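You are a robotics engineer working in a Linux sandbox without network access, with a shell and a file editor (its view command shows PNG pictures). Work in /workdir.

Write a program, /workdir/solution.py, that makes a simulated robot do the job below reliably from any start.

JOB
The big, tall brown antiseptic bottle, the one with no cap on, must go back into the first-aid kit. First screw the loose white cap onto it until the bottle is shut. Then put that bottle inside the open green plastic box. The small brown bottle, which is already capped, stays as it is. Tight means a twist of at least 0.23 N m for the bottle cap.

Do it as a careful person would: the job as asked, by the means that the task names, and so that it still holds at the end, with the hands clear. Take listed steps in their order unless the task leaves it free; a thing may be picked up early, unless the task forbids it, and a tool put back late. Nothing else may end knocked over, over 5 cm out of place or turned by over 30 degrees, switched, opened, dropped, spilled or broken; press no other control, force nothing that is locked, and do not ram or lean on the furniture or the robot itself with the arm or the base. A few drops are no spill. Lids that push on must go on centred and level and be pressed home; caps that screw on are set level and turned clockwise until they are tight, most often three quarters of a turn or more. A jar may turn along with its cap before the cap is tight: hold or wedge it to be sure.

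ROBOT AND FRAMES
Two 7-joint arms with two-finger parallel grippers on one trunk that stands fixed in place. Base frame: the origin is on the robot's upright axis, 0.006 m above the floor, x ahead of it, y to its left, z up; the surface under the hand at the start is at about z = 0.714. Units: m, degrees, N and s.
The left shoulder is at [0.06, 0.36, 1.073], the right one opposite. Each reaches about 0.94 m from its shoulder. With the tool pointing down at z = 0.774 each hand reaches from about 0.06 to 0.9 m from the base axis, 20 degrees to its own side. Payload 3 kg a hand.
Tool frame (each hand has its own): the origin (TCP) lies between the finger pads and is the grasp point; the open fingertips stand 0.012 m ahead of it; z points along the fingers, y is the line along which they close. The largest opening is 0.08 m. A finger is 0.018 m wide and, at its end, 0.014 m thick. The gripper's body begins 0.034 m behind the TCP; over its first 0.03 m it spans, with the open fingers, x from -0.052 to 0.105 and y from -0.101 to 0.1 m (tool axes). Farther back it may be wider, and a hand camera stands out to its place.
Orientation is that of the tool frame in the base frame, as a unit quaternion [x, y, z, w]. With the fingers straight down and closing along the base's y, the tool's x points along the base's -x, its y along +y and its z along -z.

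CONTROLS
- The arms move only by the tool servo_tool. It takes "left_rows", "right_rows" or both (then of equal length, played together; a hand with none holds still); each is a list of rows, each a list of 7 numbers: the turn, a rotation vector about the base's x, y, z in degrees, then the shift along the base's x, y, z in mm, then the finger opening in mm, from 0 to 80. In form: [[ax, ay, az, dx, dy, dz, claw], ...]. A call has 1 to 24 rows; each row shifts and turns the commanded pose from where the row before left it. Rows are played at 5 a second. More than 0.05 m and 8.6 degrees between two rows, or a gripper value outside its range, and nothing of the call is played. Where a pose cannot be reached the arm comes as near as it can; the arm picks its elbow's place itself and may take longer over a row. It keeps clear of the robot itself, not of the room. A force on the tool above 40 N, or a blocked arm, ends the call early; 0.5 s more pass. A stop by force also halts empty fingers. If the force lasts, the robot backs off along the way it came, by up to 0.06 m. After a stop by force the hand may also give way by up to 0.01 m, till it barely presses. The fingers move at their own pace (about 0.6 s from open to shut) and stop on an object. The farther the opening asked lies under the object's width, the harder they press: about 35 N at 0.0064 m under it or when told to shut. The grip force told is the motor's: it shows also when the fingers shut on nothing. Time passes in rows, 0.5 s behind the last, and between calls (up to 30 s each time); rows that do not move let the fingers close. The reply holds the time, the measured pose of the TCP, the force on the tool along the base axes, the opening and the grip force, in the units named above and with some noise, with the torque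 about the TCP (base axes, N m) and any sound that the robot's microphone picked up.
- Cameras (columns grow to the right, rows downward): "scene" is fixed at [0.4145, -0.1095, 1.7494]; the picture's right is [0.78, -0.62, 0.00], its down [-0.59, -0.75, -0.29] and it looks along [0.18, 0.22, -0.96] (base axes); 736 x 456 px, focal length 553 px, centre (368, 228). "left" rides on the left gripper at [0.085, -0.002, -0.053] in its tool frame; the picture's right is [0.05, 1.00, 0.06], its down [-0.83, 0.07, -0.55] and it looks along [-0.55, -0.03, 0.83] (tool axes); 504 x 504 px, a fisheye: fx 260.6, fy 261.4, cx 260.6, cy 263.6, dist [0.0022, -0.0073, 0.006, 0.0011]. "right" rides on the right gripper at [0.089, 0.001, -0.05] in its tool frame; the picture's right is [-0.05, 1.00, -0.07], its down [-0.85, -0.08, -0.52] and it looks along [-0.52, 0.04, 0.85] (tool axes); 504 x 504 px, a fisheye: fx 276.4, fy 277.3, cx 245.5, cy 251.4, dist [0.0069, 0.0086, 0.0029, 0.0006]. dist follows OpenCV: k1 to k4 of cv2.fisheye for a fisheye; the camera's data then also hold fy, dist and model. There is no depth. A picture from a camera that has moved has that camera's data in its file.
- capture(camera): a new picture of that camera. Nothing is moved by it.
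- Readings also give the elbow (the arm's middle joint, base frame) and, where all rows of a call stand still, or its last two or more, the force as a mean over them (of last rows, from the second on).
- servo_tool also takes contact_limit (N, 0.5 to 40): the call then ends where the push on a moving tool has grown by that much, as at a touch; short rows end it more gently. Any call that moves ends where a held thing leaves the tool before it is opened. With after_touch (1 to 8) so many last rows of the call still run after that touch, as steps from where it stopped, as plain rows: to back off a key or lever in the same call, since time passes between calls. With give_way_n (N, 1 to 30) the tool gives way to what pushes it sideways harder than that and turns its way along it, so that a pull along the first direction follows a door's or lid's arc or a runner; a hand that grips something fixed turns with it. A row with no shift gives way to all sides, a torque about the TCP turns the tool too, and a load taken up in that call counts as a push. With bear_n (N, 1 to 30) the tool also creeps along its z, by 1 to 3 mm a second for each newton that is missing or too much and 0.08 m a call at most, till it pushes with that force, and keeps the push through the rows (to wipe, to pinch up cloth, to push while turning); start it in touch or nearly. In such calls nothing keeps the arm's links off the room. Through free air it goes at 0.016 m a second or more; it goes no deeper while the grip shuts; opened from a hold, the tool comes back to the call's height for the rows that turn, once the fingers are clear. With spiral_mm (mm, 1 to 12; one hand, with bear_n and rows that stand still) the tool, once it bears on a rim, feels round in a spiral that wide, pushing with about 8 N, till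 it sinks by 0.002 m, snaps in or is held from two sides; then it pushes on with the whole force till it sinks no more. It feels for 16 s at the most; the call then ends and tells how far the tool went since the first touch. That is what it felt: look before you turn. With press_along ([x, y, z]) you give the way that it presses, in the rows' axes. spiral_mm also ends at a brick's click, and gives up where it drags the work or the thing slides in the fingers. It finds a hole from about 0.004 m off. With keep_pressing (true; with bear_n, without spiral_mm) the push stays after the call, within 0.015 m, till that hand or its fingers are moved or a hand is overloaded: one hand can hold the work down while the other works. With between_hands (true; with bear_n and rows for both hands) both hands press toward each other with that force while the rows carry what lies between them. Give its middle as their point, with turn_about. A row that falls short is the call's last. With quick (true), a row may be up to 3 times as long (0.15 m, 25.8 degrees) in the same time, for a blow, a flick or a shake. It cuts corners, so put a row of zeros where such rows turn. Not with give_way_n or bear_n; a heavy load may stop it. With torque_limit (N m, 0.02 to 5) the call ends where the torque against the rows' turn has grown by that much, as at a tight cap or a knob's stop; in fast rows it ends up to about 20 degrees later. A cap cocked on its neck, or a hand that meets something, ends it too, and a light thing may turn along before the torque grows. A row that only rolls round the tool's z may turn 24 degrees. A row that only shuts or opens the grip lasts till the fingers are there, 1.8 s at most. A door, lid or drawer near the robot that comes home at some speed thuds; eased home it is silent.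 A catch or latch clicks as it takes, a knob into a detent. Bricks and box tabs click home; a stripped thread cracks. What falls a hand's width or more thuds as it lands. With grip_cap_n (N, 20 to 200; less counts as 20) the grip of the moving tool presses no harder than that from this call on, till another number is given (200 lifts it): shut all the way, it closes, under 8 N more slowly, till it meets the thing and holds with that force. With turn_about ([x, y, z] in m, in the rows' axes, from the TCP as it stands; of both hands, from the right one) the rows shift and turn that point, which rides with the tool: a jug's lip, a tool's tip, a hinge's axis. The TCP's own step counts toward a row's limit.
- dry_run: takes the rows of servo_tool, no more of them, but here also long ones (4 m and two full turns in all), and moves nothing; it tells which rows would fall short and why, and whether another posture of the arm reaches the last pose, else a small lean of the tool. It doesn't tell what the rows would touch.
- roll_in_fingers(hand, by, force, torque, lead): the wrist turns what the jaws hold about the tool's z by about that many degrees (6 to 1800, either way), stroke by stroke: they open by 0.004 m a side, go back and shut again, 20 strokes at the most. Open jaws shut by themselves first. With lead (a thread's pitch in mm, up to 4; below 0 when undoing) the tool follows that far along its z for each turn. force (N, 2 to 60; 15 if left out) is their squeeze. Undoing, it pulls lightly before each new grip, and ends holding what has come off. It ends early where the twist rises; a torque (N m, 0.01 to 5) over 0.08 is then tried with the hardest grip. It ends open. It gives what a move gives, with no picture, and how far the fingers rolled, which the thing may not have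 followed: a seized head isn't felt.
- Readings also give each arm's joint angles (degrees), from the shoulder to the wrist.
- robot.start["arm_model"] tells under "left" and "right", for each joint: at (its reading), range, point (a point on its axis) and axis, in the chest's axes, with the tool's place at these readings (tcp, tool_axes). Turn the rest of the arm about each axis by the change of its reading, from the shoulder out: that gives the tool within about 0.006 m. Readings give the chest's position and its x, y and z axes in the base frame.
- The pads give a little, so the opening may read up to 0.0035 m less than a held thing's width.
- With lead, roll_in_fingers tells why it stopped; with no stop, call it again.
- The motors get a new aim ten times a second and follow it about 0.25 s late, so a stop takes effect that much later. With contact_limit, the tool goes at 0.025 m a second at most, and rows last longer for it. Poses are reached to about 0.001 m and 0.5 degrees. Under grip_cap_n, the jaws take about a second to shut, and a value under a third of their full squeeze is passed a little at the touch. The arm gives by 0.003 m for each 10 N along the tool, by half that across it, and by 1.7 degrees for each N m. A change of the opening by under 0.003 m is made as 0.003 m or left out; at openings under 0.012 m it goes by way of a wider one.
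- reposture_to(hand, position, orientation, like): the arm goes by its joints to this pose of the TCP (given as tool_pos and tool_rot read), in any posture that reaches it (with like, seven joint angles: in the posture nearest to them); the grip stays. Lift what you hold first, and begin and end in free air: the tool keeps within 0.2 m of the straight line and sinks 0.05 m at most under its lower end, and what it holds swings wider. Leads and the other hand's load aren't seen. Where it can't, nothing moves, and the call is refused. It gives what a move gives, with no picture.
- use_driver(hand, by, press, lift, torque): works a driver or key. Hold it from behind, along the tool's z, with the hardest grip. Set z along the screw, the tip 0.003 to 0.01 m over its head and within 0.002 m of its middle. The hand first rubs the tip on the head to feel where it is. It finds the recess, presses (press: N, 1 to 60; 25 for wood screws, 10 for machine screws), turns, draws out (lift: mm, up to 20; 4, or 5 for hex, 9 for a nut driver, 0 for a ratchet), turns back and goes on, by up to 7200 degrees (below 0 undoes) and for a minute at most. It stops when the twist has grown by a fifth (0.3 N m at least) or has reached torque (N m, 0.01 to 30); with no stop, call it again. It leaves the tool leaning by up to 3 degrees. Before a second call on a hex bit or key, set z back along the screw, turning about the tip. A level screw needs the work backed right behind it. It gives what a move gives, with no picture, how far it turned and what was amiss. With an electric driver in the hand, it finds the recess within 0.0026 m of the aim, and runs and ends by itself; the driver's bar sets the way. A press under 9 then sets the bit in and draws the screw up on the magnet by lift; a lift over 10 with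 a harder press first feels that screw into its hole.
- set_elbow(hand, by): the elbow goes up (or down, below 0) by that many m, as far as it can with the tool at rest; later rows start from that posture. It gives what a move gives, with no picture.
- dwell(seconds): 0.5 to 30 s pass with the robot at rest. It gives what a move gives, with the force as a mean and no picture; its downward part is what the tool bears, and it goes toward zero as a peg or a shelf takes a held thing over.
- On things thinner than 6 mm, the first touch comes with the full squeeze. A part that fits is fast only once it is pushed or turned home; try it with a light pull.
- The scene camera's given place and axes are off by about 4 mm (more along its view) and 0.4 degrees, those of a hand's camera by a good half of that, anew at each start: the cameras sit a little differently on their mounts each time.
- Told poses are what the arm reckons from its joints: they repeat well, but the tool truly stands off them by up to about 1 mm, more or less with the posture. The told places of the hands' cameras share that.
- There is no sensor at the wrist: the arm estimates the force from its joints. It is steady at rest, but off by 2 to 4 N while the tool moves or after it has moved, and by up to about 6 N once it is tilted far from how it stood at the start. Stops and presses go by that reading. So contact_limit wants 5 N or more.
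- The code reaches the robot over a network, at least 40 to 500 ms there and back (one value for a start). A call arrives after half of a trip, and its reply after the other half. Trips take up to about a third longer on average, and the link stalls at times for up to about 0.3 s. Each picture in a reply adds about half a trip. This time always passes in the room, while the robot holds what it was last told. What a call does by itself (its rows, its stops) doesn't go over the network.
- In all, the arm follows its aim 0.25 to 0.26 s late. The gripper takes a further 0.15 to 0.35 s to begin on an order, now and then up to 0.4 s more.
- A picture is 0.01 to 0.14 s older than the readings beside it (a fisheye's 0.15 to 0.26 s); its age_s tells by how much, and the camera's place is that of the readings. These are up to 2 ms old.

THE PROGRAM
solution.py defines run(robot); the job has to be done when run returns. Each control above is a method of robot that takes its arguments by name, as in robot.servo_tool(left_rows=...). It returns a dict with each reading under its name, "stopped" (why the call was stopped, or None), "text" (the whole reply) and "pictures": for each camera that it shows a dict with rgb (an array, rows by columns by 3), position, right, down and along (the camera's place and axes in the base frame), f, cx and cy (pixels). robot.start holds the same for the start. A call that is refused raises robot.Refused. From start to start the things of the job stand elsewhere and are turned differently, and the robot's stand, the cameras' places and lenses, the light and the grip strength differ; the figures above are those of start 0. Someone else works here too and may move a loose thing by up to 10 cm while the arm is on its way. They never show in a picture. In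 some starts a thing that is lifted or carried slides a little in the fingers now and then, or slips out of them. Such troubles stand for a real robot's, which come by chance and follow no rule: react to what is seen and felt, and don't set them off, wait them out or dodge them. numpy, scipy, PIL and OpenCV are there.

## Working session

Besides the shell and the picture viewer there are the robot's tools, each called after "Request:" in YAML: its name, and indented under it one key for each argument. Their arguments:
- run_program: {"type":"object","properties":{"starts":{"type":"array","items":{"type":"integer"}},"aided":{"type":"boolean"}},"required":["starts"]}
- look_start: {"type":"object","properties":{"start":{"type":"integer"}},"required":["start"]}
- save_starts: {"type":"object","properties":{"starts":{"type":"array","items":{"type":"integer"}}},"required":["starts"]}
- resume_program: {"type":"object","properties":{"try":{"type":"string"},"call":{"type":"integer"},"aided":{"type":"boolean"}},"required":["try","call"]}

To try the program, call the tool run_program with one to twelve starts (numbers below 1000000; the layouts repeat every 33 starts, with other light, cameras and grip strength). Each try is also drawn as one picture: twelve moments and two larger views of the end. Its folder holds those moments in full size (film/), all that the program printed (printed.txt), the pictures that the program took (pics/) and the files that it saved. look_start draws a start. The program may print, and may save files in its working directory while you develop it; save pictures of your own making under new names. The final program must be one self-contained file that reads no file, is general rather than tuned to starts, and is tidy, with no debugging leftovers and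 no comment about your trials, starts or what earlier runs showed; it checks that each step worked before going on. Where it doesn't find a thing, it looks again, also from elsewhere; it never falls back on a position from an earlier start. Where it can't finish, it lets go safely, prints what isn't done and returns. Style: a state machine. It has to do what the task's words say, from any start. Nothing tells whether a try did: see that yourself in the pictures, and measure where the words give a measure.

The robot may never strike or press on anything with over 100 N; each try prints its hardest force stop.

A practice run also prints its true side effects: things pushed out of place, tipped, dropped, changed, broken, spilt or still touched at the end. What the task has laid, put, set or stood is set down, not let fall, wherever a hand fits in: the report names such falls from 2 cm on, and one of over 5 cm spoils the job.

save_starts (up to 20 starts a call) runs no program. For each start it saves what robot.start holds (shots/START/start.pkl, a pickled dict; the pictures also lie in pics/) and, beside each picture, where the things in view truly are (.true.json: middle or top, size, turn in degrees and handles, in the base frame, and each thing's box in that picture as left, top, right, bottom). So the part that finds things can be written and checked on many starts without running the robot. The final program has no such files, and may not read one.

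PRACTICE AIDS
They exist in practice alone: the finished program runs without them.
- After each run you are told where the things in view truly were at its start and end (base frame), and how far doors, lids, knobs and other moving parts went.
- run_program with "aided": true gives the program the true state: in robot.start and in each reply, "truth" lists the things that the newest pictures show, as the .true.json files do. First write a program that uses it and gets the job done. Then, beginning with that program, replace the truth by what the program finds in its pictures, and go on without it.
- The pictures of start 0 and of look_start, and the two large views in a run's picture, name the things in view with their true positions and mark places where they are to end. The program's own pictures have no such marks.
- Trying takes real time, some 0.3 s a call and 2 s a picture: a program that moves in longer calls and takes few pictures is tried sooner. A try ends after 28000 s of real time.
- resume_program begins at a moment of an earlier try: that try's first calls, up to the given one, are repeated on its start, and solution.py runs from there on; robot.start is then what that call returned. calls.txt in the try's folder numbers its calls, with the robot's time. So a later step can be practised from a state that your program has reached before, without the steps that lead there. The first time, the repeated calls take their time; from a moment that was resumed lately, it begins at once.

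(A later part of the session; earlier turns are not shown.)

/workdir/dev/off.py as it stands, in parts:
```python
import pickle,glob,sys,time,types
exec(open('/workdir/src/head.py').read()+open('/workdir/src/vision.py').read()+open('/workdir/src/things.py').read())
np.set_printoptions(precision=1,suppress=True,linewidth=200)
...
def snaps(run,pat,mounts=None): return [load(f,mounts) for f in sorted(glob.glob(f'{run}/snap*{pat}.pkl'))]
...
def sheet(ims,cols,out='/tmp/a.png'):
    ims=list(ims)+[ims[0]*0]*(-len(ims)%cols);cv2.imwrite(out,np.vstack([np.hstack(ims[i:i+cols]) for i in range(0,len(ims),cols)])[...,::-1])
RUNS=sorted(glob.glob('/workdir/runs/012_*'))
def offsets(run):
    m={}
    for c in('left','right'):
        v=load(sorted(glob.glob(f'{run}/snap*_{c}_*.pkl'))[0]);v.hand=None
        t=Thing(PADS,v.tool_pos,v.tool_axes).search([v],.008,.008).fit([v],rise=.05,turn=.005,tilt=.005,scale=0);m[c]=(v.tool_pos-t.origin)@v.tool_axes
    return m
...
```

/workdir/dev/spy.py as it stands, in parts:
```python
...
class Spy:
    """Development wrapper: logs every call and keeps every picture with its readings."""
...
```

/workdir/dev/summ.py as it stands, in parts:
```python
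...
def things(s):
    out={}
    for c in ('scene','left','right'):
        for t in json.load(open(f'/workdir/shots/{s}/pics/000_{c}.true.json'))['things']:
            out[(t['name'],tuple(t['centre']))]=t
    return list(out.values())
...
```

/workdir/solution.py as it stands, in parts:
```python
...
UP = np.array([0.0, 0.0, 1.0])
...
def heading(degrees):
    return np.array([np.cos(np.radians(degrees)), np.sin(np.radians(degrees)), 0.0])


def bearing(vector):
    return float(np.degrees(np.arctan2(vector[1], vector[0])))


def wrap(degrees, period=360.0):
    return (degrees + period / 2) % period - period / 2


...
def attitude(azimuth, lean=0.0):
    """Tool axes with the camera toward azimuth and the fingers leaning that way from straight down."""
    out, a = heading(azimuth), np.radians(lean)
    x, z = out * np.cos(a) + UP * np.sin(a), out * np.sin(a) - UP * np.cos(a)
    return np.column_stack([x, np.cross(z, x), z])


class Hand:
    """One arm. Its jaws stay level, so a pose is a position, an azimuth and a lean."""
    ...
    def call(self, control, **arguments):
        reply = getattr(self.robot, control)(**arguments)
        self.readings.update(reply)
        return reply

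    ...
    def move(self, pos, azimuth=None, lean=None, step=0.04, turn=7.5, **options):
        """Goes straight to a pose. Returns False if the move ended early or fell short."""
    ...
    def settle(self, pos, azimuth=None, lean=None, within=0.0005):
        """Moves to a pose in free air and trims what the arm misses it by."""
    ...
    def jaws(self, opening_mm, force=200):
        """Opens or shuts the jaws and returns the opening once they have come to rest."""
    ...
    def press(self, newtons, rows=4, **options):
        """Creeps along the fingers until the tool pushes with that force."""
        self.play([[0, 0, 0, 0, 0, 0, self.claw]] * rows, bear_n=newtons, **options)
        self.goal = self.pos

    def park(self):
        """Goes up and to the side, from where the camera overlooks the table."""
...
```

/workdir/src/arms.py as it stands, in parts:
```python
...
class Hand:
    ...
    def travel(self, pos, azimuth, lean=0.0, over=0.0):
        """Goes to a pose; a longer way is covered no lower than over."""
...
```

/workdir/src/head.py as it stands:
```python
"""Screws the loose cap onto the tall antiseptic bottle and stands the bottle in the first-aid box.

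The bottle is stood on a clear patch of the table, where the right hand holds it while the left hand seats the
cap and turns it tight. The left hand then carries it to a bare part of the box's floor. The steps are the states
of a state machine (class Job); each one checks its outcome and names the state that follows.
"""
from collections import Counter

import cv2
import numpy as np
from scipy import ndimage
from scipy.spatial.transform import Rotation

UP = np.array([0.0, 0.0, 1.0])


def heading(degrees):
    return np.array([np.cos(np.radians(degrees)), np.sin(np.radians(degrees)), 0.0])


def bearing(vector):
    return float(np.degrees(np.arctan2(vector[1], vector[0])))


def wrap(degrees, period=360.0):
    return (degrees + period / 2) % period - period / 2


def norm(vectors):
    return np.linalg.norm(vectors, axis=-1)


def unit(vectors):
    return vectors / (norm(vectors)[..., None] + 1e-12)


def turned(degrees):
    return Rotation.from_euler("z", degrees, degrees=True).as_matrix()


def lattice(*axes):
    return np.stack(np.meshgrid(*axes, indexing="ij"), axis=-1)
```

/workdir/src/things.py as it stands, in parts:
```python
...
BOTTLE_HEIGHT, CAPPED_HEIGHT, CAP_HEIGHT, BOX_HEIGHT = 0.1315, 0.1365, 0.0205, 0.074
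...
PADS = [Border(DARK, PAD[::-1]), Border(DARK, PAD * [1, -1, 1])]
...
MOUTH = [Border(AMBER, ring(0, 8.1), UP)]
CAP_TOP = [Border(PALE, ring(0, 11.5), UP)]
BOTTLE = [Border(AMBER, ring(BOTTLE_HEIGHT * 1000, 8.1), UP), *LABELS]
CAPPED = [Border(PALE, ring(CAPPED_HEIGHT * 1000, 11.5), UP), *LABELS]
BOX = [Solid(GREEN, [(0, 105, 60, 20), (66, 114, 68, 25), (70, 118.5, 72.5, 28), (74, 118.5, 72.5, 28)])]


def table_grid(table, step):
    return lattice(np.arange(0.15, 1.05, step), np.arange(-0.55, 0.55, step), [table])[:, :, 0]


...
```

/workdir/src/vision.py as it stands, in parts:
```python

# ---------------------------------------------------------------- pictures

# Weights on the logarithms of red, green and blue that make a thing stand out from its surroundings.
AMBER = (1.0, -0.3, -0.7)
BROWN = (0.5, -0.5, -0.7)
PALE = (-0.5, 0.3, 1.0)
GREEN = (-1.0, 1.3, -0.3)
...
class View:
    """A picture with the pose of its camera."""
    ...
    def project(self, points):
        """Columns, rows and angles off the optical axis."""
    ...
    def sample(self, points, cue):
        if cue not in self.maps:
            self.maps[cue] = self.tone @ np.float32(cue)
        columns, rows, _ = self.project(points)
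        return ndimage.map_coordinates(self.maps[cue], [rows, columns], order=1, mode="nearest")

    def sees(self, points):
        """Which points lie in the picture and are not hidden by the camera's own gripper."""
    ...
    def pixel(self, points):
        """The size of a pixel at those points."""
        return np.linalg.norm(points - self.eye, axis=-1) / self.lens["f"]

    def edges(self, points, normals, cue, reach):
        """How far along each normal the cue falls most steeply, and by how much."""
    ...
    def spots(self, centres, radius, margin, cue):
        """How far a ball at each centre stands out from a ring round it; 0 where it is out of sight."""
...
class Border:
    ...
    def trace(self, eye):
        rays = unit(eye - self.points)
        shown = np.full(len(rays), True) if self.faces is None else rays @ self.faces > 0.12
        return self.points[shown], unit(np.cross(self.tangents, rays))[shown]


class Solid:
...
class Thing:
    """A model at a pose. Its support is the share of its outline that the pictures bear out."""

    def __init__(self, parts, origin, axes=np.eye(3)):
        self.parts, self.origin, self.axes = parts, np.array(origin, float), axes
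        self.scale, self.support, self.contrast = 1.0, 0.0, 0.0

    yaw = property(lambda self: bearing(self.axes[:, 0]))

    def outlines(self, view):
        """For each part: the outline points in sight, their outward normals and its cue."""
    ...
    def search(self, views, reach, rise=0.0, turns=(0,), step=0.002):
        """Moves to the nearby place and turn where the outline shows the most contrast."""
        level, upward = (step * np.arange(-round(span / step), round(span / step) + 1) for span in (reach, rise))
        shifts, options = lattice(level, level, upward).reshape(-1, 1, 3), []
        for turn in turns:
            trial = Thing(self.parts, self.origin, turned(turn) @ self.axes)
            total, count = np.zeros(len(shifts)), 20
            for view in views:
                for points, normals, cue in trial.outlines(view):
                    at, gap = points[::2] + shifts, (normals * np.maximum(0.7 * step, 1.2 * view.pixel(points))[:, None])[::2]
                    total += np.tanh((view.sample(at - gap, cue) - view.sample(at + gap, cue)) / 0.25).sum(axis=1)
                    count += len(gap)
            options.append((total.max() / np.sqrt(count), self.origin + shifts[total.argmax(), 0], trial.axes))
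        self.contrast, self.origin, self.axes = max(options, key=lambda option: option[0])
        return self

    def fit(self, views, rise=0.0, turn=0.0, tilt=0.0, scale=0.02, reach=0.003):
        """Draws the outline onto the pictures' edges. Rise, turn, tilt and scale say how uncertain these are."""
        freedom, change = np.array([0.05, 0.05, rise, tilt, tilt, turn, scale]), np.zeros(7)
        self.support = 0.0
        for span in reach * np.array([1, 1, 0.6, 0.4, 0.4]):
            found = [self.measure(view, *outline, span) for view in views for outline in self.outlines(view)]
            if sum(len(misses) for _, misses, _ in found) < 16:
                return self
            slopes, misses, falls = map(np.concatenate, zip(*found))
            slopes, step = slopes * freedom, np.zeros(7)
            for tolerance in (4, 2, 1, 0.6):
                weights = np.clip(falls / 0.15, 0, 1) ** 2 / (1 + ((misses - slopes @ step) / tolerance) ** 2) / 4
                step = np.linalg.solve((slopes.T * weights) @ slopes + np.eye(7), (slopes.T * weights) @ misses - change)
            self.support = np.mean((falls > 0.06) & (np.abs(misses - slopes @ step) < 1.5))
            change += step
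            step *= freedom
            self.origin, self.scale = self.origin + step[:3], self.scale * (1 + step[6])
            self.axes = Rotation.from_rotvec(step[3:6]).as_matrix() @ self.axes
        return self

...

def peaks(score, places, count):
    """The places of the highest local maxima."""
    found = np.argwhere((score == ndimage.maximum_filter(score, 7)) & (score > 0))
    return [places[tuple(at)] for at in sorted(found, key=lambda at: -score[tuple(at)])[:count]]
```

```bash
cd /workdir; cat > /tmp/t10.py <<'E'
exec(open('/workdir/dev/off.py').read())
ims=[]
for run in RUNS[:2]+RUNS[3:8]:
    m=offsets(run)
    for v in snaps(run,'left_capheld',m)[1:]+snaps(run,'left_capped',m)+snaps(run,'left_final',m)+snaps(run,'left_carry',m)[1:2]+snaps(run,'left_placed',m):
        t=[t for t in v.d['truth'] if t['name']=='bottle cap' and t['tilt']<30][0];P=np.array(t['centre']);u,w,_=v.project(P);h=int(.032/v.pixel(P))
        ims.append(cv2.resize(cv2.getRectSubPix((255*(np.asarray(v.lens['rgb'])/255)**.8).astype(np.uint8),(2*h,2*h),(float(u),float(w))),(180,180),interpolation=cv2.INTER_CUBIC))
sheet(ims,8)
E
python3 /tmp/t10.py
```

```text
(no output)
```

View /tmp/a.png

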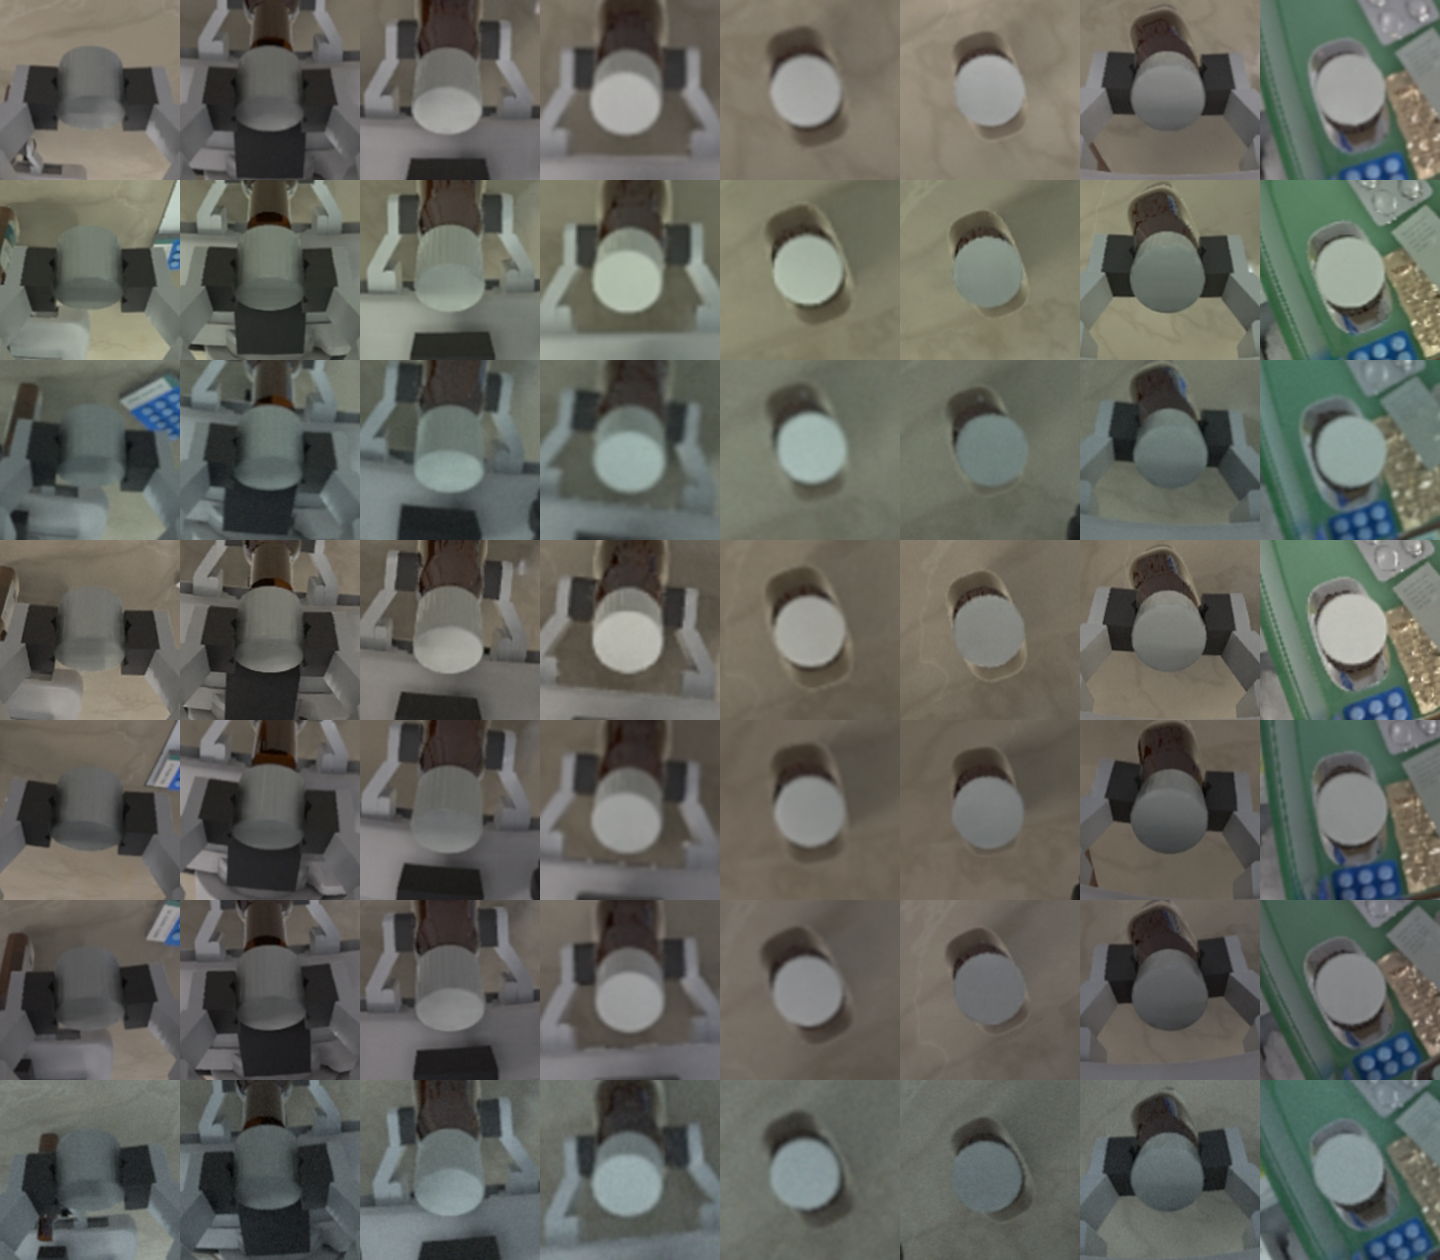

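```bash
cd /workdir; python3 - <<'E'
s=open('src/vision.py').read()
s=s.replace("AMBER = (1.0, -0.3, -0.7)","AMBER = (0.6, -0.2, -0.4)")
s=s.replace('''"""A model at a pose. Its support is the share of its outline that the pictures bear out."""''','''"""A model at a pose. Its support is the share of its outline that the least telling picture bears out."""''')
s=s.replace('''            found = [self.measure(view, *outline, span) for view in views for outline in self.outlines(view)]
            if sum(len(misses) for _, misses, _ in found) < 16:
                return self
            slopes, misses, falls = map(np.concatenate, zip(*found))
''','''            slopes, misses, falls = self.measure(views, span)
''').replace('''        self.support = 0.0
        for span''','''        for span''').replace('''            self.support = np.mean((falls > 0.06) & (np.abs(misses - slopes @ step) < 1.5))
''','')
a=s.index("        return self\n\n    def measure");b=s.index("def peaks")
s=s[:a]+'''        self.support = min(self.support_in(view) for view in views)
        return self

    def support_in(self, view):
        _, misses, falls = self.measure([view], 0.0015)
        return np.sum((falls > 0.06) & (np.abs(misses) < 1.3)) / max(len(falls), 30)

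    def measure(self, views, span):
        """For each outline point: how it moves with the pose, how far its edge lies off (in pixels), and its contrast."""
        found = [(np.zeros((0, 7)), [], [])]
        for view in views:
            for points, normals, cue in self.outlines(view):
                misses, falls = view.edges(points, normals, cue, span)
                arms, pixel = points - self.origin, np.maximum(view.pixel(points), 0.0005)
                slopes = np.column_stack([normals, np.cross(arms, normals), np.sum(arms * normals, axis=1)])
                found.append((slopes / pixel[:, None], misses / pixel, falls))
        return map(np.concatenate, zip(*found))


'''+s[b:]
open('src/vision.py','w').write(s)
s=open('src/things.py').read()
s=s[:s.index("def table_grid")].replace("(66, 114, 68, 25), (70, 118.5, 72.5, 28), (74, 118.5, 72.5, 28)","(66, 112, 67, 25), (70, 116.5, 71, 28), (74, 116.5, 71, 28)")+'''def patch(centre, reach_x, reach_y, step):
    """A level grid of places round a centre."""
    return centre + lattice(np.arange(-reach_x, reach_x + step / 2, step), np.arange(-reach_y, reach_y + step / 2, step), [0])[:, :, 0]


def best_first(things):
    return sorted(things, key=lambda thing: -thing.contrast)


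def likely_boxes(views, places):
    score = sum(np.clip(view.sample(places + shift, GREEN) - np.median(view.sample(places, GREEN)), 0, 0.4) * view.sees(places + shift)
                for view in views for shift in patch(UP * BOX_HEIGHT / 2, 0.05, 0.05, 0.05).reshape(-1, 3))
    return best_first(Thing(BOX, place).search(views, 0.072, 0, range(-90, 90, 10), 0.008) for place in peaks(score, places, 2))


def likely_caps(views, places):
    places = places + UP * CAP_HEIGHT
    score = sum(np.clip(ndimage.maximum_filter(view.spots(places, 0.0115, 0.006, PALE), 3), -0.1, 0.3) for view in views)
    return best_first(Thing(CAP_TOP, place).search(views, 0.009, 0.009, step=0.003)
                      for place in peaks(ndimage.gaussian_filter(score, 1), places, 8))


def likely_bottles(views, places, model):
    score = sum(np.clip(view.spots(places + UP * 0.095, 0.014, 0.02, BROWN), -0.05, 0.4) +
                np.clip(ndimage.maximum_filter(view.spots(places + UP * BOTTLE_HEIGHT, 0.008, 0.007, model[0].cue), 5), 0, 0.4)
                for view in views)
    return best_first(Thing(model, place).search(views, 0.012, 0.009, range(0, 360, 20), 0.003)
                      for place in peaks(ndimage.gaussian_filter(score, 1), places, 8))


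def sight(view, disc, near):
    """The disc that one picture shows within a good hand's width of where it is expected, or None."""
    places = patch(near, 0.13, 0.13, 0.003)
    score = view.spots(places, norm(disc[0].points[0]), 0.005, disc[0].cue)
    found = [Thing(disc, place).search([view], 0.006).fit([view], scale=0.06) for place in [near, *peaks(score, places, 6)]]
    found = [thing for thing in found if thing.support > 0.65 and abs(thing.scale - 1) < 0.15]
    return max(found, key=lambda thing: thing.support - norm(thing.origin - near), default=None)


def roughness(view, places):
    """How sharply the colour changes from place to place."""
    return norm(np.stack([ndimage.gaussian_gradient_magnitude(view.sample(places, cue), 1) for cue in (PALE, GREEN)], axis=-1))


def bare_floor(view, box):
    """The place on the box's floor that leaves the most room round a bottle standing lengthwise."""
    local = patch(UP * 0.003, 0.1, 0.058, 0.002)
    places = box.origin + box.scale * local @ box.axes.T
    green = view.sample(places, GREEN)
    bare = (green > np.percentile(green, 70) - 0.15) & (roughness(view, places) < 0.06)
    bare = ndimage.median_filter(bare, 3)
    room = sum(ndimage.uniform_filter(bare * 1.0, (27 + 2 * margin, 15 + 2 * margin), mode="constant") for margin in range(6))
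    score = room - norm(places[..., :2])
    return places[np.unravel_index(score.argmax(), score.shape)]
'''
open('src/things.py','w').write(s)
E
cat > src/job.py <<'E'


# ---------------------------------------------------------------- the job

TABLE_GUESS = 0.72          # only until the cameras have measured it
CLEAR = 0.23                # above the table: here a hand passes over everything, the other hand's hold included
NECK_WIDTH, BODY_WIDTH, CAP_WIDTH = 0.0175, 0.030, 0.023
CAP_GRIP_DEPTH = 0.004      # under the cap's top, where its thin wall is stiffest
SEATED_HEIGHT = 0.140       # of the cap's top when it rests on the thread
TIGHT = 0.23                # N m
CARRY_LEAN = 40.0           # lengthens the reach toward the box
LEFT_SHOULDER = np.array([0.06, 0.36, 1.073])
LOOKOUTS = ((0.0, 0.0), (-0.12, -0.1), (0.12, -0.05), (0.0, -0.17))     # ahead of and outward from the resting poses


class Job:
    """The state machine. Each state is a method that returns the next state, or None at the end."""

    def __init__(self, robot):
        readings = dict(robot.start)
        self.robot, self.left, self.right = robot, Hand(robot, readings, "left"), Hand(robot, readings, "right")
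        self.table, self.views, self.overviews = TABLE_GUESS, [], 0
        self.box = self.bottle = self.cap = self.mouth = self.work_spot = self.berth = None
        self.holding = self.shut = self.stowed = False
        self.carried = None     # the hand that carries something, and the pose where it took it

    def run(self):
        state, visits = self.prepare, Counter()
        while state:
            visits[state] += 1
            print("state:", state.__name__)
            try:
                state = state() if visits[state] <= 6 else self.give_up(f"{state.__name__} keeps failing")
            except self.robot.Refused as refusal:
                state = self.give_up(f"a call was refused ({refusal})")

    # ------------------------------------------------------------ looking

    def above(self, place, height):
        return np.array([place[0], place[1], self.table + height])

    def look(self, hand):
        hand.call("dwell", seconds=0.5)
        return View(self.robot.capture(camera=hand.name)["pictures"][hand.name], hand)

    def overview(self):
        """Takes pictures of the whole table, each time from other places."""
        ahead, outward = LOOKOUTS[self.overviews % len(LOOKOUTS)]
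        hands = [self.left] if self.holding else [self.left, self.right]
        for hand in sorted(hands, key=lambda hand: -abs(hand.pos[1])):
            hand.travel(hand.rest + heading(0) * ahead + heading(hand.mid_azimuth) * outward, hand.mid_azimuth, over=self.table + CLEAR)
        self.views = [*map(self.look, hands), View(self.robot.capture(camera="scene")["pictures"]["scene"])]
        self.overviews += 1

    def search_area(self):
        """The part of the table on the near side of the box's middle."""
        near, far = 0.18, self.box.origin[0] - 0.05
        return patch(np.array([(near + far) / 2, 0, self.table]), (far - near) / 2, 0.46, 0.004)

    def spot(self, hand, disc, near):
        """Looks for a disc from a safe height and returns its middle, or None."""
        hand.travel(self.above(near, CLEAR), hand.mid_azimuth, over=self.table + CLEAR)
        seen = sight(self.look(hand), disc, near)
        if not seen:
            hand.move(self.above(near, CLEAR + 0.06) + heading(hand.mid_azimuth) * 0.06, (hand.mid_azimuth + 180) / 2)
            seen = sight(self.look(hand), disc, near)
        return seen.origin if seen else None

    def study(self, hand, disc, near):
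        """Measures a level disc from three sides. Returns its middle, or None, and the pictures."""
        views = []
        for swing, back, height in ((-40, 0.03, 0.10), (40, 0.03, 0.10), (0, 0.0, 0.075)):
            azimuth = hand.mid_azimuth + swing
            hand.move(near + heading(azimuth) * back + UP * height, azimuth, 0.0)
            views.append(self.look(hand))
        thing = Thing(disc, near).search(views, 0.016, 0.018).fit(views, rise=0.02, scale=0.04)
        note('study', thing.origin, thing.scale, [thing.support_in(v) for v in views])
        return thing.origin if thing.support > 0.5 and abs(thing.scale - 1) < 0.12 else None, views

    def measure_bottle(self, hand, near):
        """Measures the standing bottle near a place. Returns whether it is there."""
        disc, model, height = (CAP_TOP, CAPPED, CAPPED_HEIGHT) if self.shut else (MOUTH, BOTTLE, BOTTLE_HEIGHT)
        top = self.above(near, height)
        for _ in range(2):
            top = self.spot(hand, disc, top)
            if top is None:
                return False
            exact, views = self.study(hand, disc, top)
            if exact is not None:
                turn = Thing(model, exact - UP * height).search(views, 0, 0, range(0, 360, 4)).fit(views, turn=0.2, scale=0)
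                self.bottle = Thing(model, exact - UP * height, turn.axes)
                note('bottle', self.bottle.origin, self.bottle.yaw, turn.support)
                return True
        return False

    def nearer_hand(self, place):
        hand, other = (self.left, self.right) if place[1] > -0.1 else (self.right, self.left)
        if norm(other.pos - other.rest) > 0.02:
            other.park()
        return hand

    # ------------------------------------------------------------ carrying

    def take(self, hand, size, force=200):
        """Shuts the jaws. If they hold nothing of that size, they open again and draw back."""
        if abs(hand.grip(size, force) - size) < 0.004:
            return True
        self.let_go(hand)
        return False

    def let_go(self, hand, opening_mm=80):
        hand.jaws(min(opening_mm, round(hand.width * 1000) + 20))
        hand.claw = opening_mm
        hand.move(hand.goal - hand.goal_axes[:, 2] * 0.06, step=0.015)

    def set_down(self, hand, pos):
        """Lowers what the hand holds until it stands, and lets go."""
        if hand.move(pos + UP * 0.015, step=0.02, contact_limit=None if hand.goal[2] > pos[2] + 0.03 else 8):
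            hand.move(pos - UP * 0.001, step=0.002, contact_limit=8)
        self.let_go(hand)
        self.carried = None

    # ------------------------------------------------------------ states

    def prepare(self):
        """Parks the hands and corrects each camera's place by where it sees its own pads."""
        for hand in sorted((self.left, self.right), key=lambda hand: -abs(hand.pos[1])):
            hand.park()
            view = View(self.look(hand).lens)
            pads = Thing(PADS, hand.pos, hand.axes).search([view], 0.008, 0.008).fit([view], 0.05, 0.005, 0.005, scale=0)
            if pads.support > 0.7:
                hand.camera_offset = (hand.pos - pads.origin) @ hand.axes
            note('pads', hand.camera_offset, pads.support)
        return self.find_box

    def find_box(self):
        self.overview()
        for box in likely_boxes(self.views, patch(np.array([0.65, 0, self.table]), 0.39, 0.51, 0.015)):
            box.fit(self.views, rise=0.003, turn=0.2, scale=0.01, reach=0.012)
            note('box', box.origin, box.yaw, box.contrast, [box.support_in(v) for v in self.views])
            if max(box.support_in(view) for view in self.views) > 0.45:
                self.box = box
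                return self.find_cap
        return self.find_box

    def find_cap(self):
        for guess in likely_caps(self.views, self.search_area())[:3]:
            note('cap guess', guess.origin, guess.contrast)
            self.cap = self.spot(self.left, CAP_TOP, guess.origin)
            if self.cap is not None:
                return self.pick_cap if self.holding else self.find_bottle
        self.overview()
        return self.find_cap

    def find_bottle(self):
        for guess in likely_bottles(self.views, self.search_area(), CAPPED if self.shut else BOTTLE)[:2]:
            note('bottle guess', guess.origin, guess.contrast)
            if self.measure_bottle(self.nearer_hand(guess.origin), guess.origin):
                self.table = self.bottle.origin[2]
                return self.stand_bottle
        self.overview()
        return self.find_bottle

    def lost_bottle(self):
        """Looks for the bottle where it was last, then all over the table."""
        if self.measure_bottle(self.nearer_hand(self.bottle.origin), self.bottle.origin):
            return self.stand_bottle
        self.overview()
        return self.find_bottle

    def stand_bottle(self):
        """Stands the bottle on the work spot with a narrow side toward the right hand."""
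        foot, hand = self.bottle.origin, self.nearer_hand(self.bottle.origin)
        spot = self.work_spot = self.above((0.45, np.clip(self.cap[1] - 0.2, -0.25, -0.08)), 0)
        disc, height, width = (CAP_TOP, CAPPED_HEIGHT, CAP_WIDTH) if self.shut else (MOUTH, BOTTLE_HEIGHT, NECK_WIDTH)
        turn, grip = wrap(90 - self.bottle.yaw, 180), UP * (height - 0.008)
        azimuth = (hand.mid_azimuth + 360) / 3 - turn / 2
        hand.move(foot + UP * (height + 0.07), azimuth, 0.0)
        seen = sight(self.look(hand), disc, foot + UP * height)
        if not seen or norm((seen.origin - foot)[:2]) > 0.003:
            return self.lost_bottle
        hand.move(foot + grip, step=0.015)
        if not self.take(hand, width):
            return self.lost_bottle
        self.carried = (hand, hand.goal, azimuth, 0.0)
        way = np.linspace(foot, spot, 50)
        lift = UP * (0.03 if norm((way - self.cap)[:, :2]).min() < 0.06 else 0.012)
        hand.move(foot + grip + lift, step=0.005)
        peek(hand)
        hand.move(spot + grip + lift, azimuth + turn, step=0.015, turn=6)
        peek(hand)
        hand.move(self.above(hand.goal, 0) + grip - UP * 0.0005, step=0.002, contact_limit=8)
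        self.bottle.origin = self.above(hand.pos, 0)
        self.let_go(hand)
        self.carried = None
        return self.check_stand

    def check_stand(self):
        self.right.park()
        if not self.measure_bottle(self.left, self.bottle.origin):
            self.overview()
            return self.find_bottle
        self.table = self.bottle.origin[2]
        if norm(self.bottle.origin - self.work_spot) > 0.03 or abs(wrap(self.bottle.yaw - 90, 180)) > 12:
            return self.lost_bottle
        return self.pick_bottle if self.shut else self.hold_bottle

    def hold_bottle(self):
        """The right hand takes the bottle's body from the side, its camera underneath, while the left one watches."""
        hand, foot = self.right, self.bottle.origin
        azimuth = 270 + wrap(self.bottle.yaw - 90, 180)
        grip = foot + heading(azimuth) * 0.014 + UP * 0.078
        ready = grip - attitude(azimuth, -60)[:, 2] * 0.07
        self.left.move(self.above(foot, CLEAR))
        hand.move(ready + UP * 0.1, azimuth, -60)
        hand.move(ready)
        seen = sight(self.look(self.left), MOUTH, foot + UP * BOTTLE_HEIGHT)
        if seen and norm((seen.origin - foot)[:2]) < 0.003 and hand.move(grip, step=0.01) and self.take(hand, BODY_WIDTH):
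            hand.move(grip + UP * 0.002)
            hand.move(grip - UP * 0.0015)
            self.holding = True
            return self.measure_mouth
        hand.move(ready)
        hand.park()
        return self.lost_bottle

    def measure_mouth(self):
        self.left.travel(self.above(self.bottle.origin, CLEAR), 90, over=self.table + CLEAR)
        self.mouth, _ = self.study(self.left, MOUTH, self.above(self.bottle.origin, BOTTLE_HEIGHT))
        return self.release_bottle if self.mouth is None else self.pick_cap

    def pick_cap(self):
        hand = self.left
        cap = self.spot(hand, CAP_TOP, self.above(self.cap, CAP_HEIGHT))
        if cap is None:
            self.overview()
            return self.find_cap
        self.cap = cap
        if cap[1] < self.mouth[1] + 0.1:
            return self.release_bottle
        cap, _ = self.study(hand, CAP_TOP, cap)
        if cap is None:
            return self.pick_cap
        hand.claw = 50
        hand.settle(cap - UP * CAP_GRIP_DEPTH)
        if not self.take(hand, CAP_WIDTH, 25):
            return self.pick_cap
        self.cap, self.carried = cap, (hand, hand.pos, hand.azimuth, 0.0)
        return self.seat_cap

    def seat_cap(self):
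        hand = self.left
        seat = self.mouth + UP * (SEATED_HEIGHT - BOTTLE_HEIGHT) + (self.carried[1] - self.cap) * [0, 1, 1]
        peek(hand)
        hand.move(self.above(hand.goal, 0.187), step=0.025)
        peek(hand)
        hand.move(self.above(seat, 0.187), step=0.025)
        hand.settle(seat + UP * 0.022, within=0.0003)
        peek(hand)
        if hand.width < CAP_WIDTH - 0.004:
            return self.give_up("the cap slipped")
        hand.move(seat - UP * 0.001, step=0.002, contact_limit=6)
        note('seat', (hand.pos - seat) * 1000, hand.force)
        if hand.pos[2] > seat[2] + 0.003:
            hand.press(10, spiral_mm=3)
            note('spiral', (hand.pos - seat) * 1000, hand.force)
        if hand.pos[2] > seat[2] + 0.008:
            return self.give_up("not seated")
        peek(hand)
        self.let_go(hand)
        self.carried = None
        return self.screw_cap

    def screw_cap(self):
        hand = self.left
        top, _ = self.study(hand, CAP_TOP, self.mouth + UP * (SEATED_HEIGHT - BOTTLE_HEIGHT))
        if top is None:
            return self.give_up("cap not on the neck")
        note('on neck', (top - self.mouth) * 1000)
        middle, twists = self.right.azimuth - 180, []
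        hand.claw = 34
        hand.settle(top - UP * CAP_GRIP_DEPTH, middle + 32)
        for stroke in range(14):
            grip = top - UP * (CAP_GRIP_DEPTH + 0.0005 * min(stroke, 6))
            hand.move(grip, middle + 32)
            hand.jaws(0, 25)
            hand.move(grip, middle - 28, turn=5)
            loaded = hand.twist - self.right.twist
            hand.jaws(34)
            twists.append((loaded - hand.twist + self.right.twist) / 2)
            note('stroke', twists[-1], hand.width, hand.force, (hand.pos - grip) * 1000)
            if len(twists) > 2 and np.mean(twists[-2:]) > TIGHT + 0.02 and min(twists[-2:]) > TIGHT - 0.04:
                self.shut = True
                break
        self.let_go(hand)
        peek(hand)
        return self.choose_berth if self.shut else self.give_up("not tight")

    def choose_berth(self):
        """Looks into the box for a bare part of its floor."""
        hand, azimuth = self.left, bearing(self.box.origin - LEFT_SHOULDER)
        hand.travel(self.above(self.box.origin, 0.21) - heading(azimuth) * 0.1 + heading(azimuth + 90) * 0.03, azimuth, CARRY_LEAN, over=self.table + CLEAR)
        view = self.look(hand)
        box = Thing(BOX, self.above(self.box.origin, 0), self.box.axes)
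        box.search([view], 0.12, 0, range(-30, 31, 6), 0.006).fit([view], turn=0.2, reach=0.008)
        note('box', box.origin, box.yaw, box.support, box.scale)
        if box.support < 0.45:
            return self.give_up("no box")
        self.box, self.berth = box, bare_floor(view, box)
        note('berth', (self.berth - box.origin) @ box.axes)
        return self.release_bottle

    def release_bottle(self):
        hand = self.right
        hand.move(hand.goal + UP * 0.0015)
        hand.jaws(80)
        hand.move(hand.goal - hand.goal_axes[:, 2] * 0.08)
        hand.park()
        self.holding = False
        return self.pick_bottle if self.shut else self.lost_bottle

    def pick_bottle(self):
        hand, top = self.left, self.above(self.bottle.origin, CAPPED_HEIGHT)
        azimuth = 90 + wrap(self.bottle.yaw - self.box.yaw + bearing(self.berth - LEFT_SHOULDER) - 90, 180)
        back = -attitude(azimuth, CARRY_LEAN)[:, 2]
        hand.travel(top + back * 0.08 + UP * 0.01, azimuth, CARRY_LEAN, over=self.table + CLEAR)
        seen = sight(self.look(hand), CAP_TOP, top)
        if not seen or norm(seen.origin - top) > 0.008:
            return self.lost_bottle
        grip = seen.origin - UP * 0.009
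        hand.claw = 60
        hand.move(grip + back * 0.04)
        hand.move(grip, step=0.01)
        if not self.take(hand, CAP_WIDTH):
            return self.lost_bottle
        self.carried = (hand, grip, azimuth, CARRY_LEAN)
        return self.stow_bottle

    def stow_bottle(self):
        hand, grip = self.left, self.carried[1]
        rest, lift = self.berth + UP * (grip[2] - self.table), UP * (BOX_HEIGHT + 0.022)
        peek(hand)
        hand.move(grip + lift, step=0.02)
        peek(hand)
        hand.move(rest + lift, bearing(self.berth - LEFT_SHOULDER), step=0.02)
        peek(hand)
        if hand.width < CAP_WIDTH - 0.004:
            return self.give_up("the bottle slipped")
        hand.move(rest + UP * 0.02, step=0.015)
        hand.move(rest - UP * 0.004, step=0.002, contact_limit=6)
        note('down', (hand.pos - rest) * 1000, hand.force)
        self.let_go(hand)
        self.carried = None
        return self.check_stowed

    def check_stowed(self):
        hand = self.left
        hand.move(hand.goal + UP * 0.03)
        seen = sight(self.look(hand), CAP_TOP, self.berth + UP * CAPPED_HEIGHT)
        self.stowed = bool(seen) and norm((seen.origin - self.berth)[:2]) < 0.03
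        hand.move(hand.goal - heading(hand.azimuth) * 0.1 + UP * 0.05)
        hand.park()
        if not self.stowed:
            return self.give_up("the bottle is not seen standing in the box")
        print("Done: the bottle is shut and stands in the box.")

    def give_up(self, reason):
        print("Stopped:", reason)
        self.left.claw = 80
        self.left.park()
        peek(self.left)
        self.robot.capture(camera="scene")


def run(robot):
    Job(robot).run()
E
cat > dev/tail.py <<'E'


def note(*a):
    t = ' '.join(x if isinstance(x, str) else str(np.round(np.array(x, float), 4).tolist()) for x in a)
    print('   ##', t, file=SPY.log, flush=True)


def peek(hand):
    SPY.capture(camera=hand.name)


_print = print
def print(*a, **k):
    if 'file' in k: return _print(*a, **k)
    _print('==', *a, file=SPY.log, flush=True)
    if a[0] == 'state:': SPY.tag = a[1]
    else: _print(*a)


def run(robot):
    global SPY
    SPY = Spy(robot)
    Job(SPY).run()
E
cat > dev/build.sh <<'E'
#!/bin/bash
# dev build: with logging.  "final": strips the development lines.
cd /workdir
if [ "$1" = final ]; then cat src/{head,arms,vision,things,job}.py | grep -vE '^\s*(note|peek)\(' > solution.py
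else cat src/{head,arms,vision,things,job}.py dev/spy.py dev/tail.py $1 > solution.py; fi
python3 -m py_compile solution.py && wc -l solution.py
E
chmod +x dev/build.sh; dev/build.sh
```

```text
877 solution.py
```

Request:
run_program:
  starts: [1001,1002,1010]
  aided: true

```text
start 1001: the program ran to its end; ended at 311 s after 189 calls; force stops 0; side effects: none; picture: runs/013_start1001/film.png
truly, at the start (base frame, m): antiseptic bottle middle [0.372, -0.224, 0.781], turned 17.0 degrees; first-aid box middle [0.775, 0.074, 0.752], turned -89.0 degrees; tape spool middle [0.721, 0.213, 0.728], turned -90.0 degrees; tablet strip middle [0.661, 0.19, 0.718], turned 4.0 degrees; short tablet strip middle [0.713, 0.131, 0.734], turned 90.0 degrees; bottle cap middle [0.693, 0.117, 0.731], turned 1.0 degrees; eye drop carton middle [0.76, 0.207, 0.731], turned -92.0 degrees; cotton wool wad middle [0.737, 0.159, 0.724]; bottle cap middle [0.512, 0.128, 0.726], turned -93.0 degrees; antiseptic bottle middle [0.693, 0.074, 0.731], turned 1.0 degrees; cut tablet strip middle [0.726, 0.103, 0.721], turned -89.0 degrees; tablet strip middle [0.649, -0.064, 0.728], turned -125.0 degrees; cotton bud pouch middle [0.836, 0.201, 0.723]; tube cap middle [0.756, -0.098, 0.726], turned 6.0 degrees; vitamin strip middle [0.753, 0.06, 0.721], turned -89.0 degrees; plaster pack middle [0.641, -0.057, 0.721], turned -126.0 degrees
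truly, at the end (base frame, m): antiseptic bottle middle [0.78, 0.108, 0.784], turned -1.0 degrees; first-aid box middle [0.775, 0.074, 0.752], turned -89.0 degrees; bottle cap middle [0.78, 0.108, 0.843], turned 178.0 degrees; tablet strip middle [0.661, 0.19, 0.718], turned 4.0 degrees; tape spool middle [0.721, 0.213, 0.728], turned -90.0 degrees; eye drop carton middle [0.76, 0.207, 0.731], turned -92.0 degrees; short tablet strip middle [0.713, 0.131, 0.734], turned 90.0 degrees; bottle cap middle [0.693, 0.117, 0.731], turned 1.0 degrees
Done: the bottle is shut and stands in the box.

start 1002: the program ran to its end; ended at 286 s after 183 calls; force stops 0; side effects: none; picture: runs/013_start1002/film.png
truly, at the start (base frame, m): antiseptic bottle middle [0.411, -0.164, 0.785], turned 131.0 degrees; first-aid box middle [0.835, 0.087, 0.756], turned -87.0 degrees; tablet strip middle [0.717, 0.199, 0.721], turned 6.0 degrees; bottle cap middle [0.555, 0.115, 0.729], turned -42.0 degrees; bottle cap middle [0.751, 0.127, 0.734], turned 3.0 degrees; tape spool middle [0.776, 0.224, 0.731], turned -88.0 degrees; short tablet strip middle [0.771, 0.142, 0.737], turned 92.0 degrees; cotton wool wad middle [0.794, 0.174, 0.728]; antiseptic bottle middle [0.753, 0.084, 0.734], turned 3.0 degrees; eye drop carton middle [0.816, 0.219, 0.733], turned -90.0 degrees; cut tablet strip middle [0.784, 0.115, 0.724], turned -87.0 degrees; tablet strip middle [0.708, -0.037, 0.731], turned -107.0 degrees; plaster pack middle [0.699, -0.033, 0.724], turned -107.0 degrees; vitamin strip middle [0.813, 0.073, 0.725], turned -87.0 degrees; medicine spoon middle [0.807, 0.034, 0.725], turned -86.0 degrees; cotton bud pouch middle [0.891, 0.216, 0.726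]
truly, at the end (base frame, m): antiseptic bottle middle [0.841, 0.122, 0.788], turned 0.0 degrees; first-aid box middle [0.835, 0.087, 0.756], turned -87.0 degrees; bottle cap middle [0.841, 0.122, 0.847], turned -129.0 degrees; tablet strip middle [0.717, 0.199, 0.721], turned 6.0 degrees
Done: the bottle is shut and stands in the box.

start 1010: the program ran to its end; ended at 309 s after 187 calls; force stops 0; side effects: none; picture: runs/013_start1010/film.png
truly, at the start (base frame, m): antiseptic bottle middle [0.372, 0.102, 0.795], turned 57.0 degrees; first-aid box middle [0.785, 0.086, 0.766], turned -86.0 degrees; bottle cap middle [0.514, 0.119, 0.739], turned -40.0 degrees; tablet strip middle [0.664, 0.194, 0.732], turned 8.0 degrees; tape spool middle [0.722, 0.221, 0.743], turned -86.0 degrees; bottle cap middle [0.7, 0.124, 0.744], turned 4.0 degrees; short tablet strip middle [0.72, 0.139, 0.747], turned 93.0 degrees; tablet strip middle [0.707, -0.066, 0.742], turned -81.0 degrees; eye drop carton middle [0.762, 0.217, 0.743], turned -88.0 degrees; cotton wool wad middle [0.741, 0.166, 0.738]; plaster pack middle [0.697, -0.066, 0.734], turned -81.0 degrees; antiseptic bottle middle [0.704, 0.081, 0.744], turned 4.0 degrees; tube cap middle [0.777, -0.086, 0.739], turned 10.0 degrees; cut tablet strip middle [0.734, 0.112, 0.734], turned -86.0 degrees; ointment tube middle [0.77, -0.048, 0.735], turned 10.0 degrees; crepe bandage middle [0.821, -0.036, 0.751]
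truly, at the end (base frame, m): antiseptic bottle middle [0.787, 0.121, 0.798], turned 4.0 degrees; first-aid box middle [0.785, 0.086, 0.766], turned -86.0 degrees; bottle cap middle [0.787, 0.121, 0.857], turned -127.0 degrees; tablet strip middle [0.664, 0.194, 0.732], turned 8.0 degrees; tape spool middle [0.722, 0.221, 0.743], turned -86.0 degrees; eye drop carton middle [0.762, 0.217, 0.743], turned -88.0 degrees; short tablet strip middle [0.72, 0.139, 0.747], turned 93.0 degrees; bottle cap middle [0.7, 0.124, 0.744], turned 4.0 degrees; cotton wool wad middle [0.741, 0.166, 0.738]
Done: the bottle is shut and stands in the box.
```

```bash
cd /workdir; grep -hE "##|==" runs/013_start1001/log.txt; for s in 1002 1010; do echo; grep -hE "##" runs/013_start$s/log.txt; done
```

```text
== state: prepare
   ## pads [0.0001, -0.0021, 0.0007] 0.9565
   ## pads [-0.0052, -0.0, 0.0023] 1.0
== state: find_box
   ## box [0.7761, 0.0748, 0.716] -0.1626 7.2994 [0.8125, 0.4731, 0.8231]
== state: find_cap
   ## cap guess [0.516, 0.127, 0.7375] 6.3376
== state: find_bottle
   ## bottle guess [0.375, -0.224, 0.714] 5.6101
   ## study [0.3724, -0.2237, 0.8468] 0.9539 [0.8958, 1.0, 1.0]
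   ## bottle [0.3724, -0.2237, 0.7153] 17.3611 0.6698
== state: stand_bottle
== state: check_stand
   ## study [0.4507, -0.0799, 0.8478] 0.979 [1.0, 1.0, 1.0]
   ## bottle [0.4507, -0.0799, 0.7163] 88.2889 0.8962
== state: hold_bottle
== state: measure_mouth
   ## study [0.4507, -0.0798, 0.8478] 0.9665 [1.0, 1.0, 1.0]
== state: pick_cap
   ## study [0.5126, 0.1281, 0.737] 1.001 [1.0, 1.0, 1.0]
== state: seat_cap
   ## seat [-0.295, 0.222, -0.8219] [1.9, 2.5, 2.3]
== state: screw_cap
   ## study [0.4503, -0.0801, 0.8554] 1.0049 [1.0, 0.9792, 0.9792]
   ## on neck [-0.37, -0.2849, 7.607]
   ## stroke 0.035 0.0336 [-1.7, 1.7, 0.8] [0.675, -0.0171, 0.251]
   ## stroke -0.01 0.0338 [-1.3, 2.8, 1.3] [-0.025, -0.0171, -0.249]
   ## stroke -0.01 0.0345 [0.7, 1.2, 0.9] [0.075, 0.2829, -0.249]
   ## stroke -0.045 0.0336 [-1.8, 1.8, 2.4] [-0.025, -0.1171, -0.449]
   ## stroke -0.005 0.0336 [-0.8, 1.7, -0.2] [-0.125, -0.0171, -0.149]
   ## stroke 0.415 0.0345 [0.6, 2.7, 2.5] [0.375, -0.0171, 0.251]
   ## stroke 0.25 0.0345 [-1.0, 1.1, 1.8] [0.275, -0.1171, 0.051]
== state: choose_berth
   ## box [0.773, 0.0754, 0.7163] 0.4188 0.9167 0.9929
   ## berth [0.006, 0.0338, 0.003]
== state: release_bottle
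== state: pick_bottle
== state: stow_bottle
   ## down [0.6782, -0.2186, -0.077] [-0.4, 3.0, 3.9]
== state: check_stowed
== Done: the bottle is shut and stands in the box.

   ## pads [-0.0006, -0.0015, -0.0002] 0.9565
   ## pads [0.002, -0.0005, -0.0032] 1.0
   ## box [0.8325, 0.086, 0.7149] 3.2704 5.9202 [0.6172, 0.5843, 0.5865]
   ## cap guess [0.552, 0.115, 0.7375] 6.2774
   ## bottle guess [0.411, -0.164, 0.717] 5.6398
   ## study [0.4115, -0.1643, 0.8508] 0.9622 [1.0, 1.0, 1.0]
   ## bottle [0.4115, -0.1643, 0.7193] 132.2829 0.9327
   ## study [0.4498, -0.0853, 0.8503] 0.9851 [1.0, 1.0, 1.0]
   ## bottle [0.4498, -0.0853, 0.7188] 88.1464 0.8585
   ## study [0.4495, -0.0843, 0.8503] 0.967 [1.0, 1.0, 1.0]
   ## study [0.5546, 0.1144, 0.7393] 1.0065 [1.0, 1.0, 1.0]
   ## seat [0.5204, 0.3708, 12.4675] [0.5, 0.5, 0.9]
   ## spiral [1.0204, -1.1292, -1.0325] [0.8, 0.9, 0.4]
   ## study [0.4502, -0.0854, 0.858] 1.0116 [1.0, 0.9792, 0.9792]
   ## on neck [0.7572, -1.163, 7.6782]
   ## stroke 0.005 0.0337 [0.2, 1.4, 0.2] [0.3632, 0.326, -0.2163]
   ## stroke 0.0 0.0337 [0.3, 1.1, -0.8] [0.2632, 0.126, -0.0163]
   ## stroke -0.005 0.0344 [0.3, 0.8, -0.3] [-0.1368, 0.226, -0.4163]
   ## stroke 0.06 0.0337 [-0.1, 1.0, 0.3] [0.1632, 0.126, 0.2837]
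   ## stroke 0.1 0.0337 [0.0, 0.8, 0.2] [0.2632, -0.074, -0.1163]
   ## stroke 0.37 0.0344 [-0.9, 1.2, 0.3] [0.6632, -0.074, -0.4163]
   ## stroke 0.25 0.0344 [0.0, 1.8, 0.9] [-0.1368, 0.226, 0.0837]
   ## box [0.8356, 0.0889, 0.7188] 2.3922 0.875 0.9981
   ## berth [0.006, 0.0339, 0.003]
   ## down [0.3324, -0.6462, 0.5803] [-0.7, 0.4, 1.1]

   ## pads [0.0018, -0.0007, -0.0021] 1.0
   ## pads [-0.0012, -0.0012, 0.0011] 0.9565
   ## box [0.784, 0.0895, 0.7262] 3.3273 6.3672 [0.6797, 0.7273, 0.6961]
   ## cap guess [0.512, 0.12, 0.7495] 6.2462
   ## bottle guess [0.371, 0.1, 0.726] 4.3347
   ## study [0.3722, 0.1022, 0.8605] 0.9884 [1.0, 1.0, 1.0]
   ## bottle [0.3722, 0.1022, 0.729] 56.0693 0.9135
   ## study [0.45, -0.082, 0.8604] 0.9833 [1.0, 1.0, 1.0]
   ## bottle [0.45, -0.082, 0.7289] 90.7804 0.9057
   ## study [0.449, -0.0818, 0.8603] 0.9683 [1.0, 1.0, 1.0]
   ## study [0.5139, 0.1183, 0.7493] 1.0027 [1.0, 1.0, 1.0]
   ## seat [0.4911, 0.3236, -0.8555] [-1.5, 1.2, 0.6]
   ## study [0.4495, -0.0821, 0.8678] 1.007 [1.0, 0.9792, 0.9792]
   ## on neck [0.4551, -0.3076, 7.5048]
   ## stroke 0.03 0.0336 [-1.7, 1.7, -0.5] [0.236, -0.455, -0.7053]
   ## stroke 0.0 0.0336 [-1.1, 0.5, 0.3] [-0.064, 0.245, -1.1053]
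   ## stroke 0.02 0.0344 [-1.4, -0.6, -1.3] [0.036, 0.445, -0.8053]
   ## stroke 0.01 0.0336 [-1.0, 1.2, -1.4] [0.236, 0.345, -1.1053]
   ## stroke 0.005 0.0336 [-2.1, 1.2, 0.0] [0.136, 0.545, -1.1053]
   ## stroke 0.345 0.0344 [-1.2, 0.6, -0.5] [0.436, 0.145, -0.6053]
   ## stroke 0.285 0.0344 [-0.9, 2.1, -0.6] [0.036, -0.555, -0.3053]
   ## box [0.785, 0.0875, 0.7289] 4.0469 0.875 0.9944
   ## berth [0.004, 0.0338, 0.003]
   ## down [-0.1262, -0.384, -0.1948] [-1.7, 0.5, -0.4]
```

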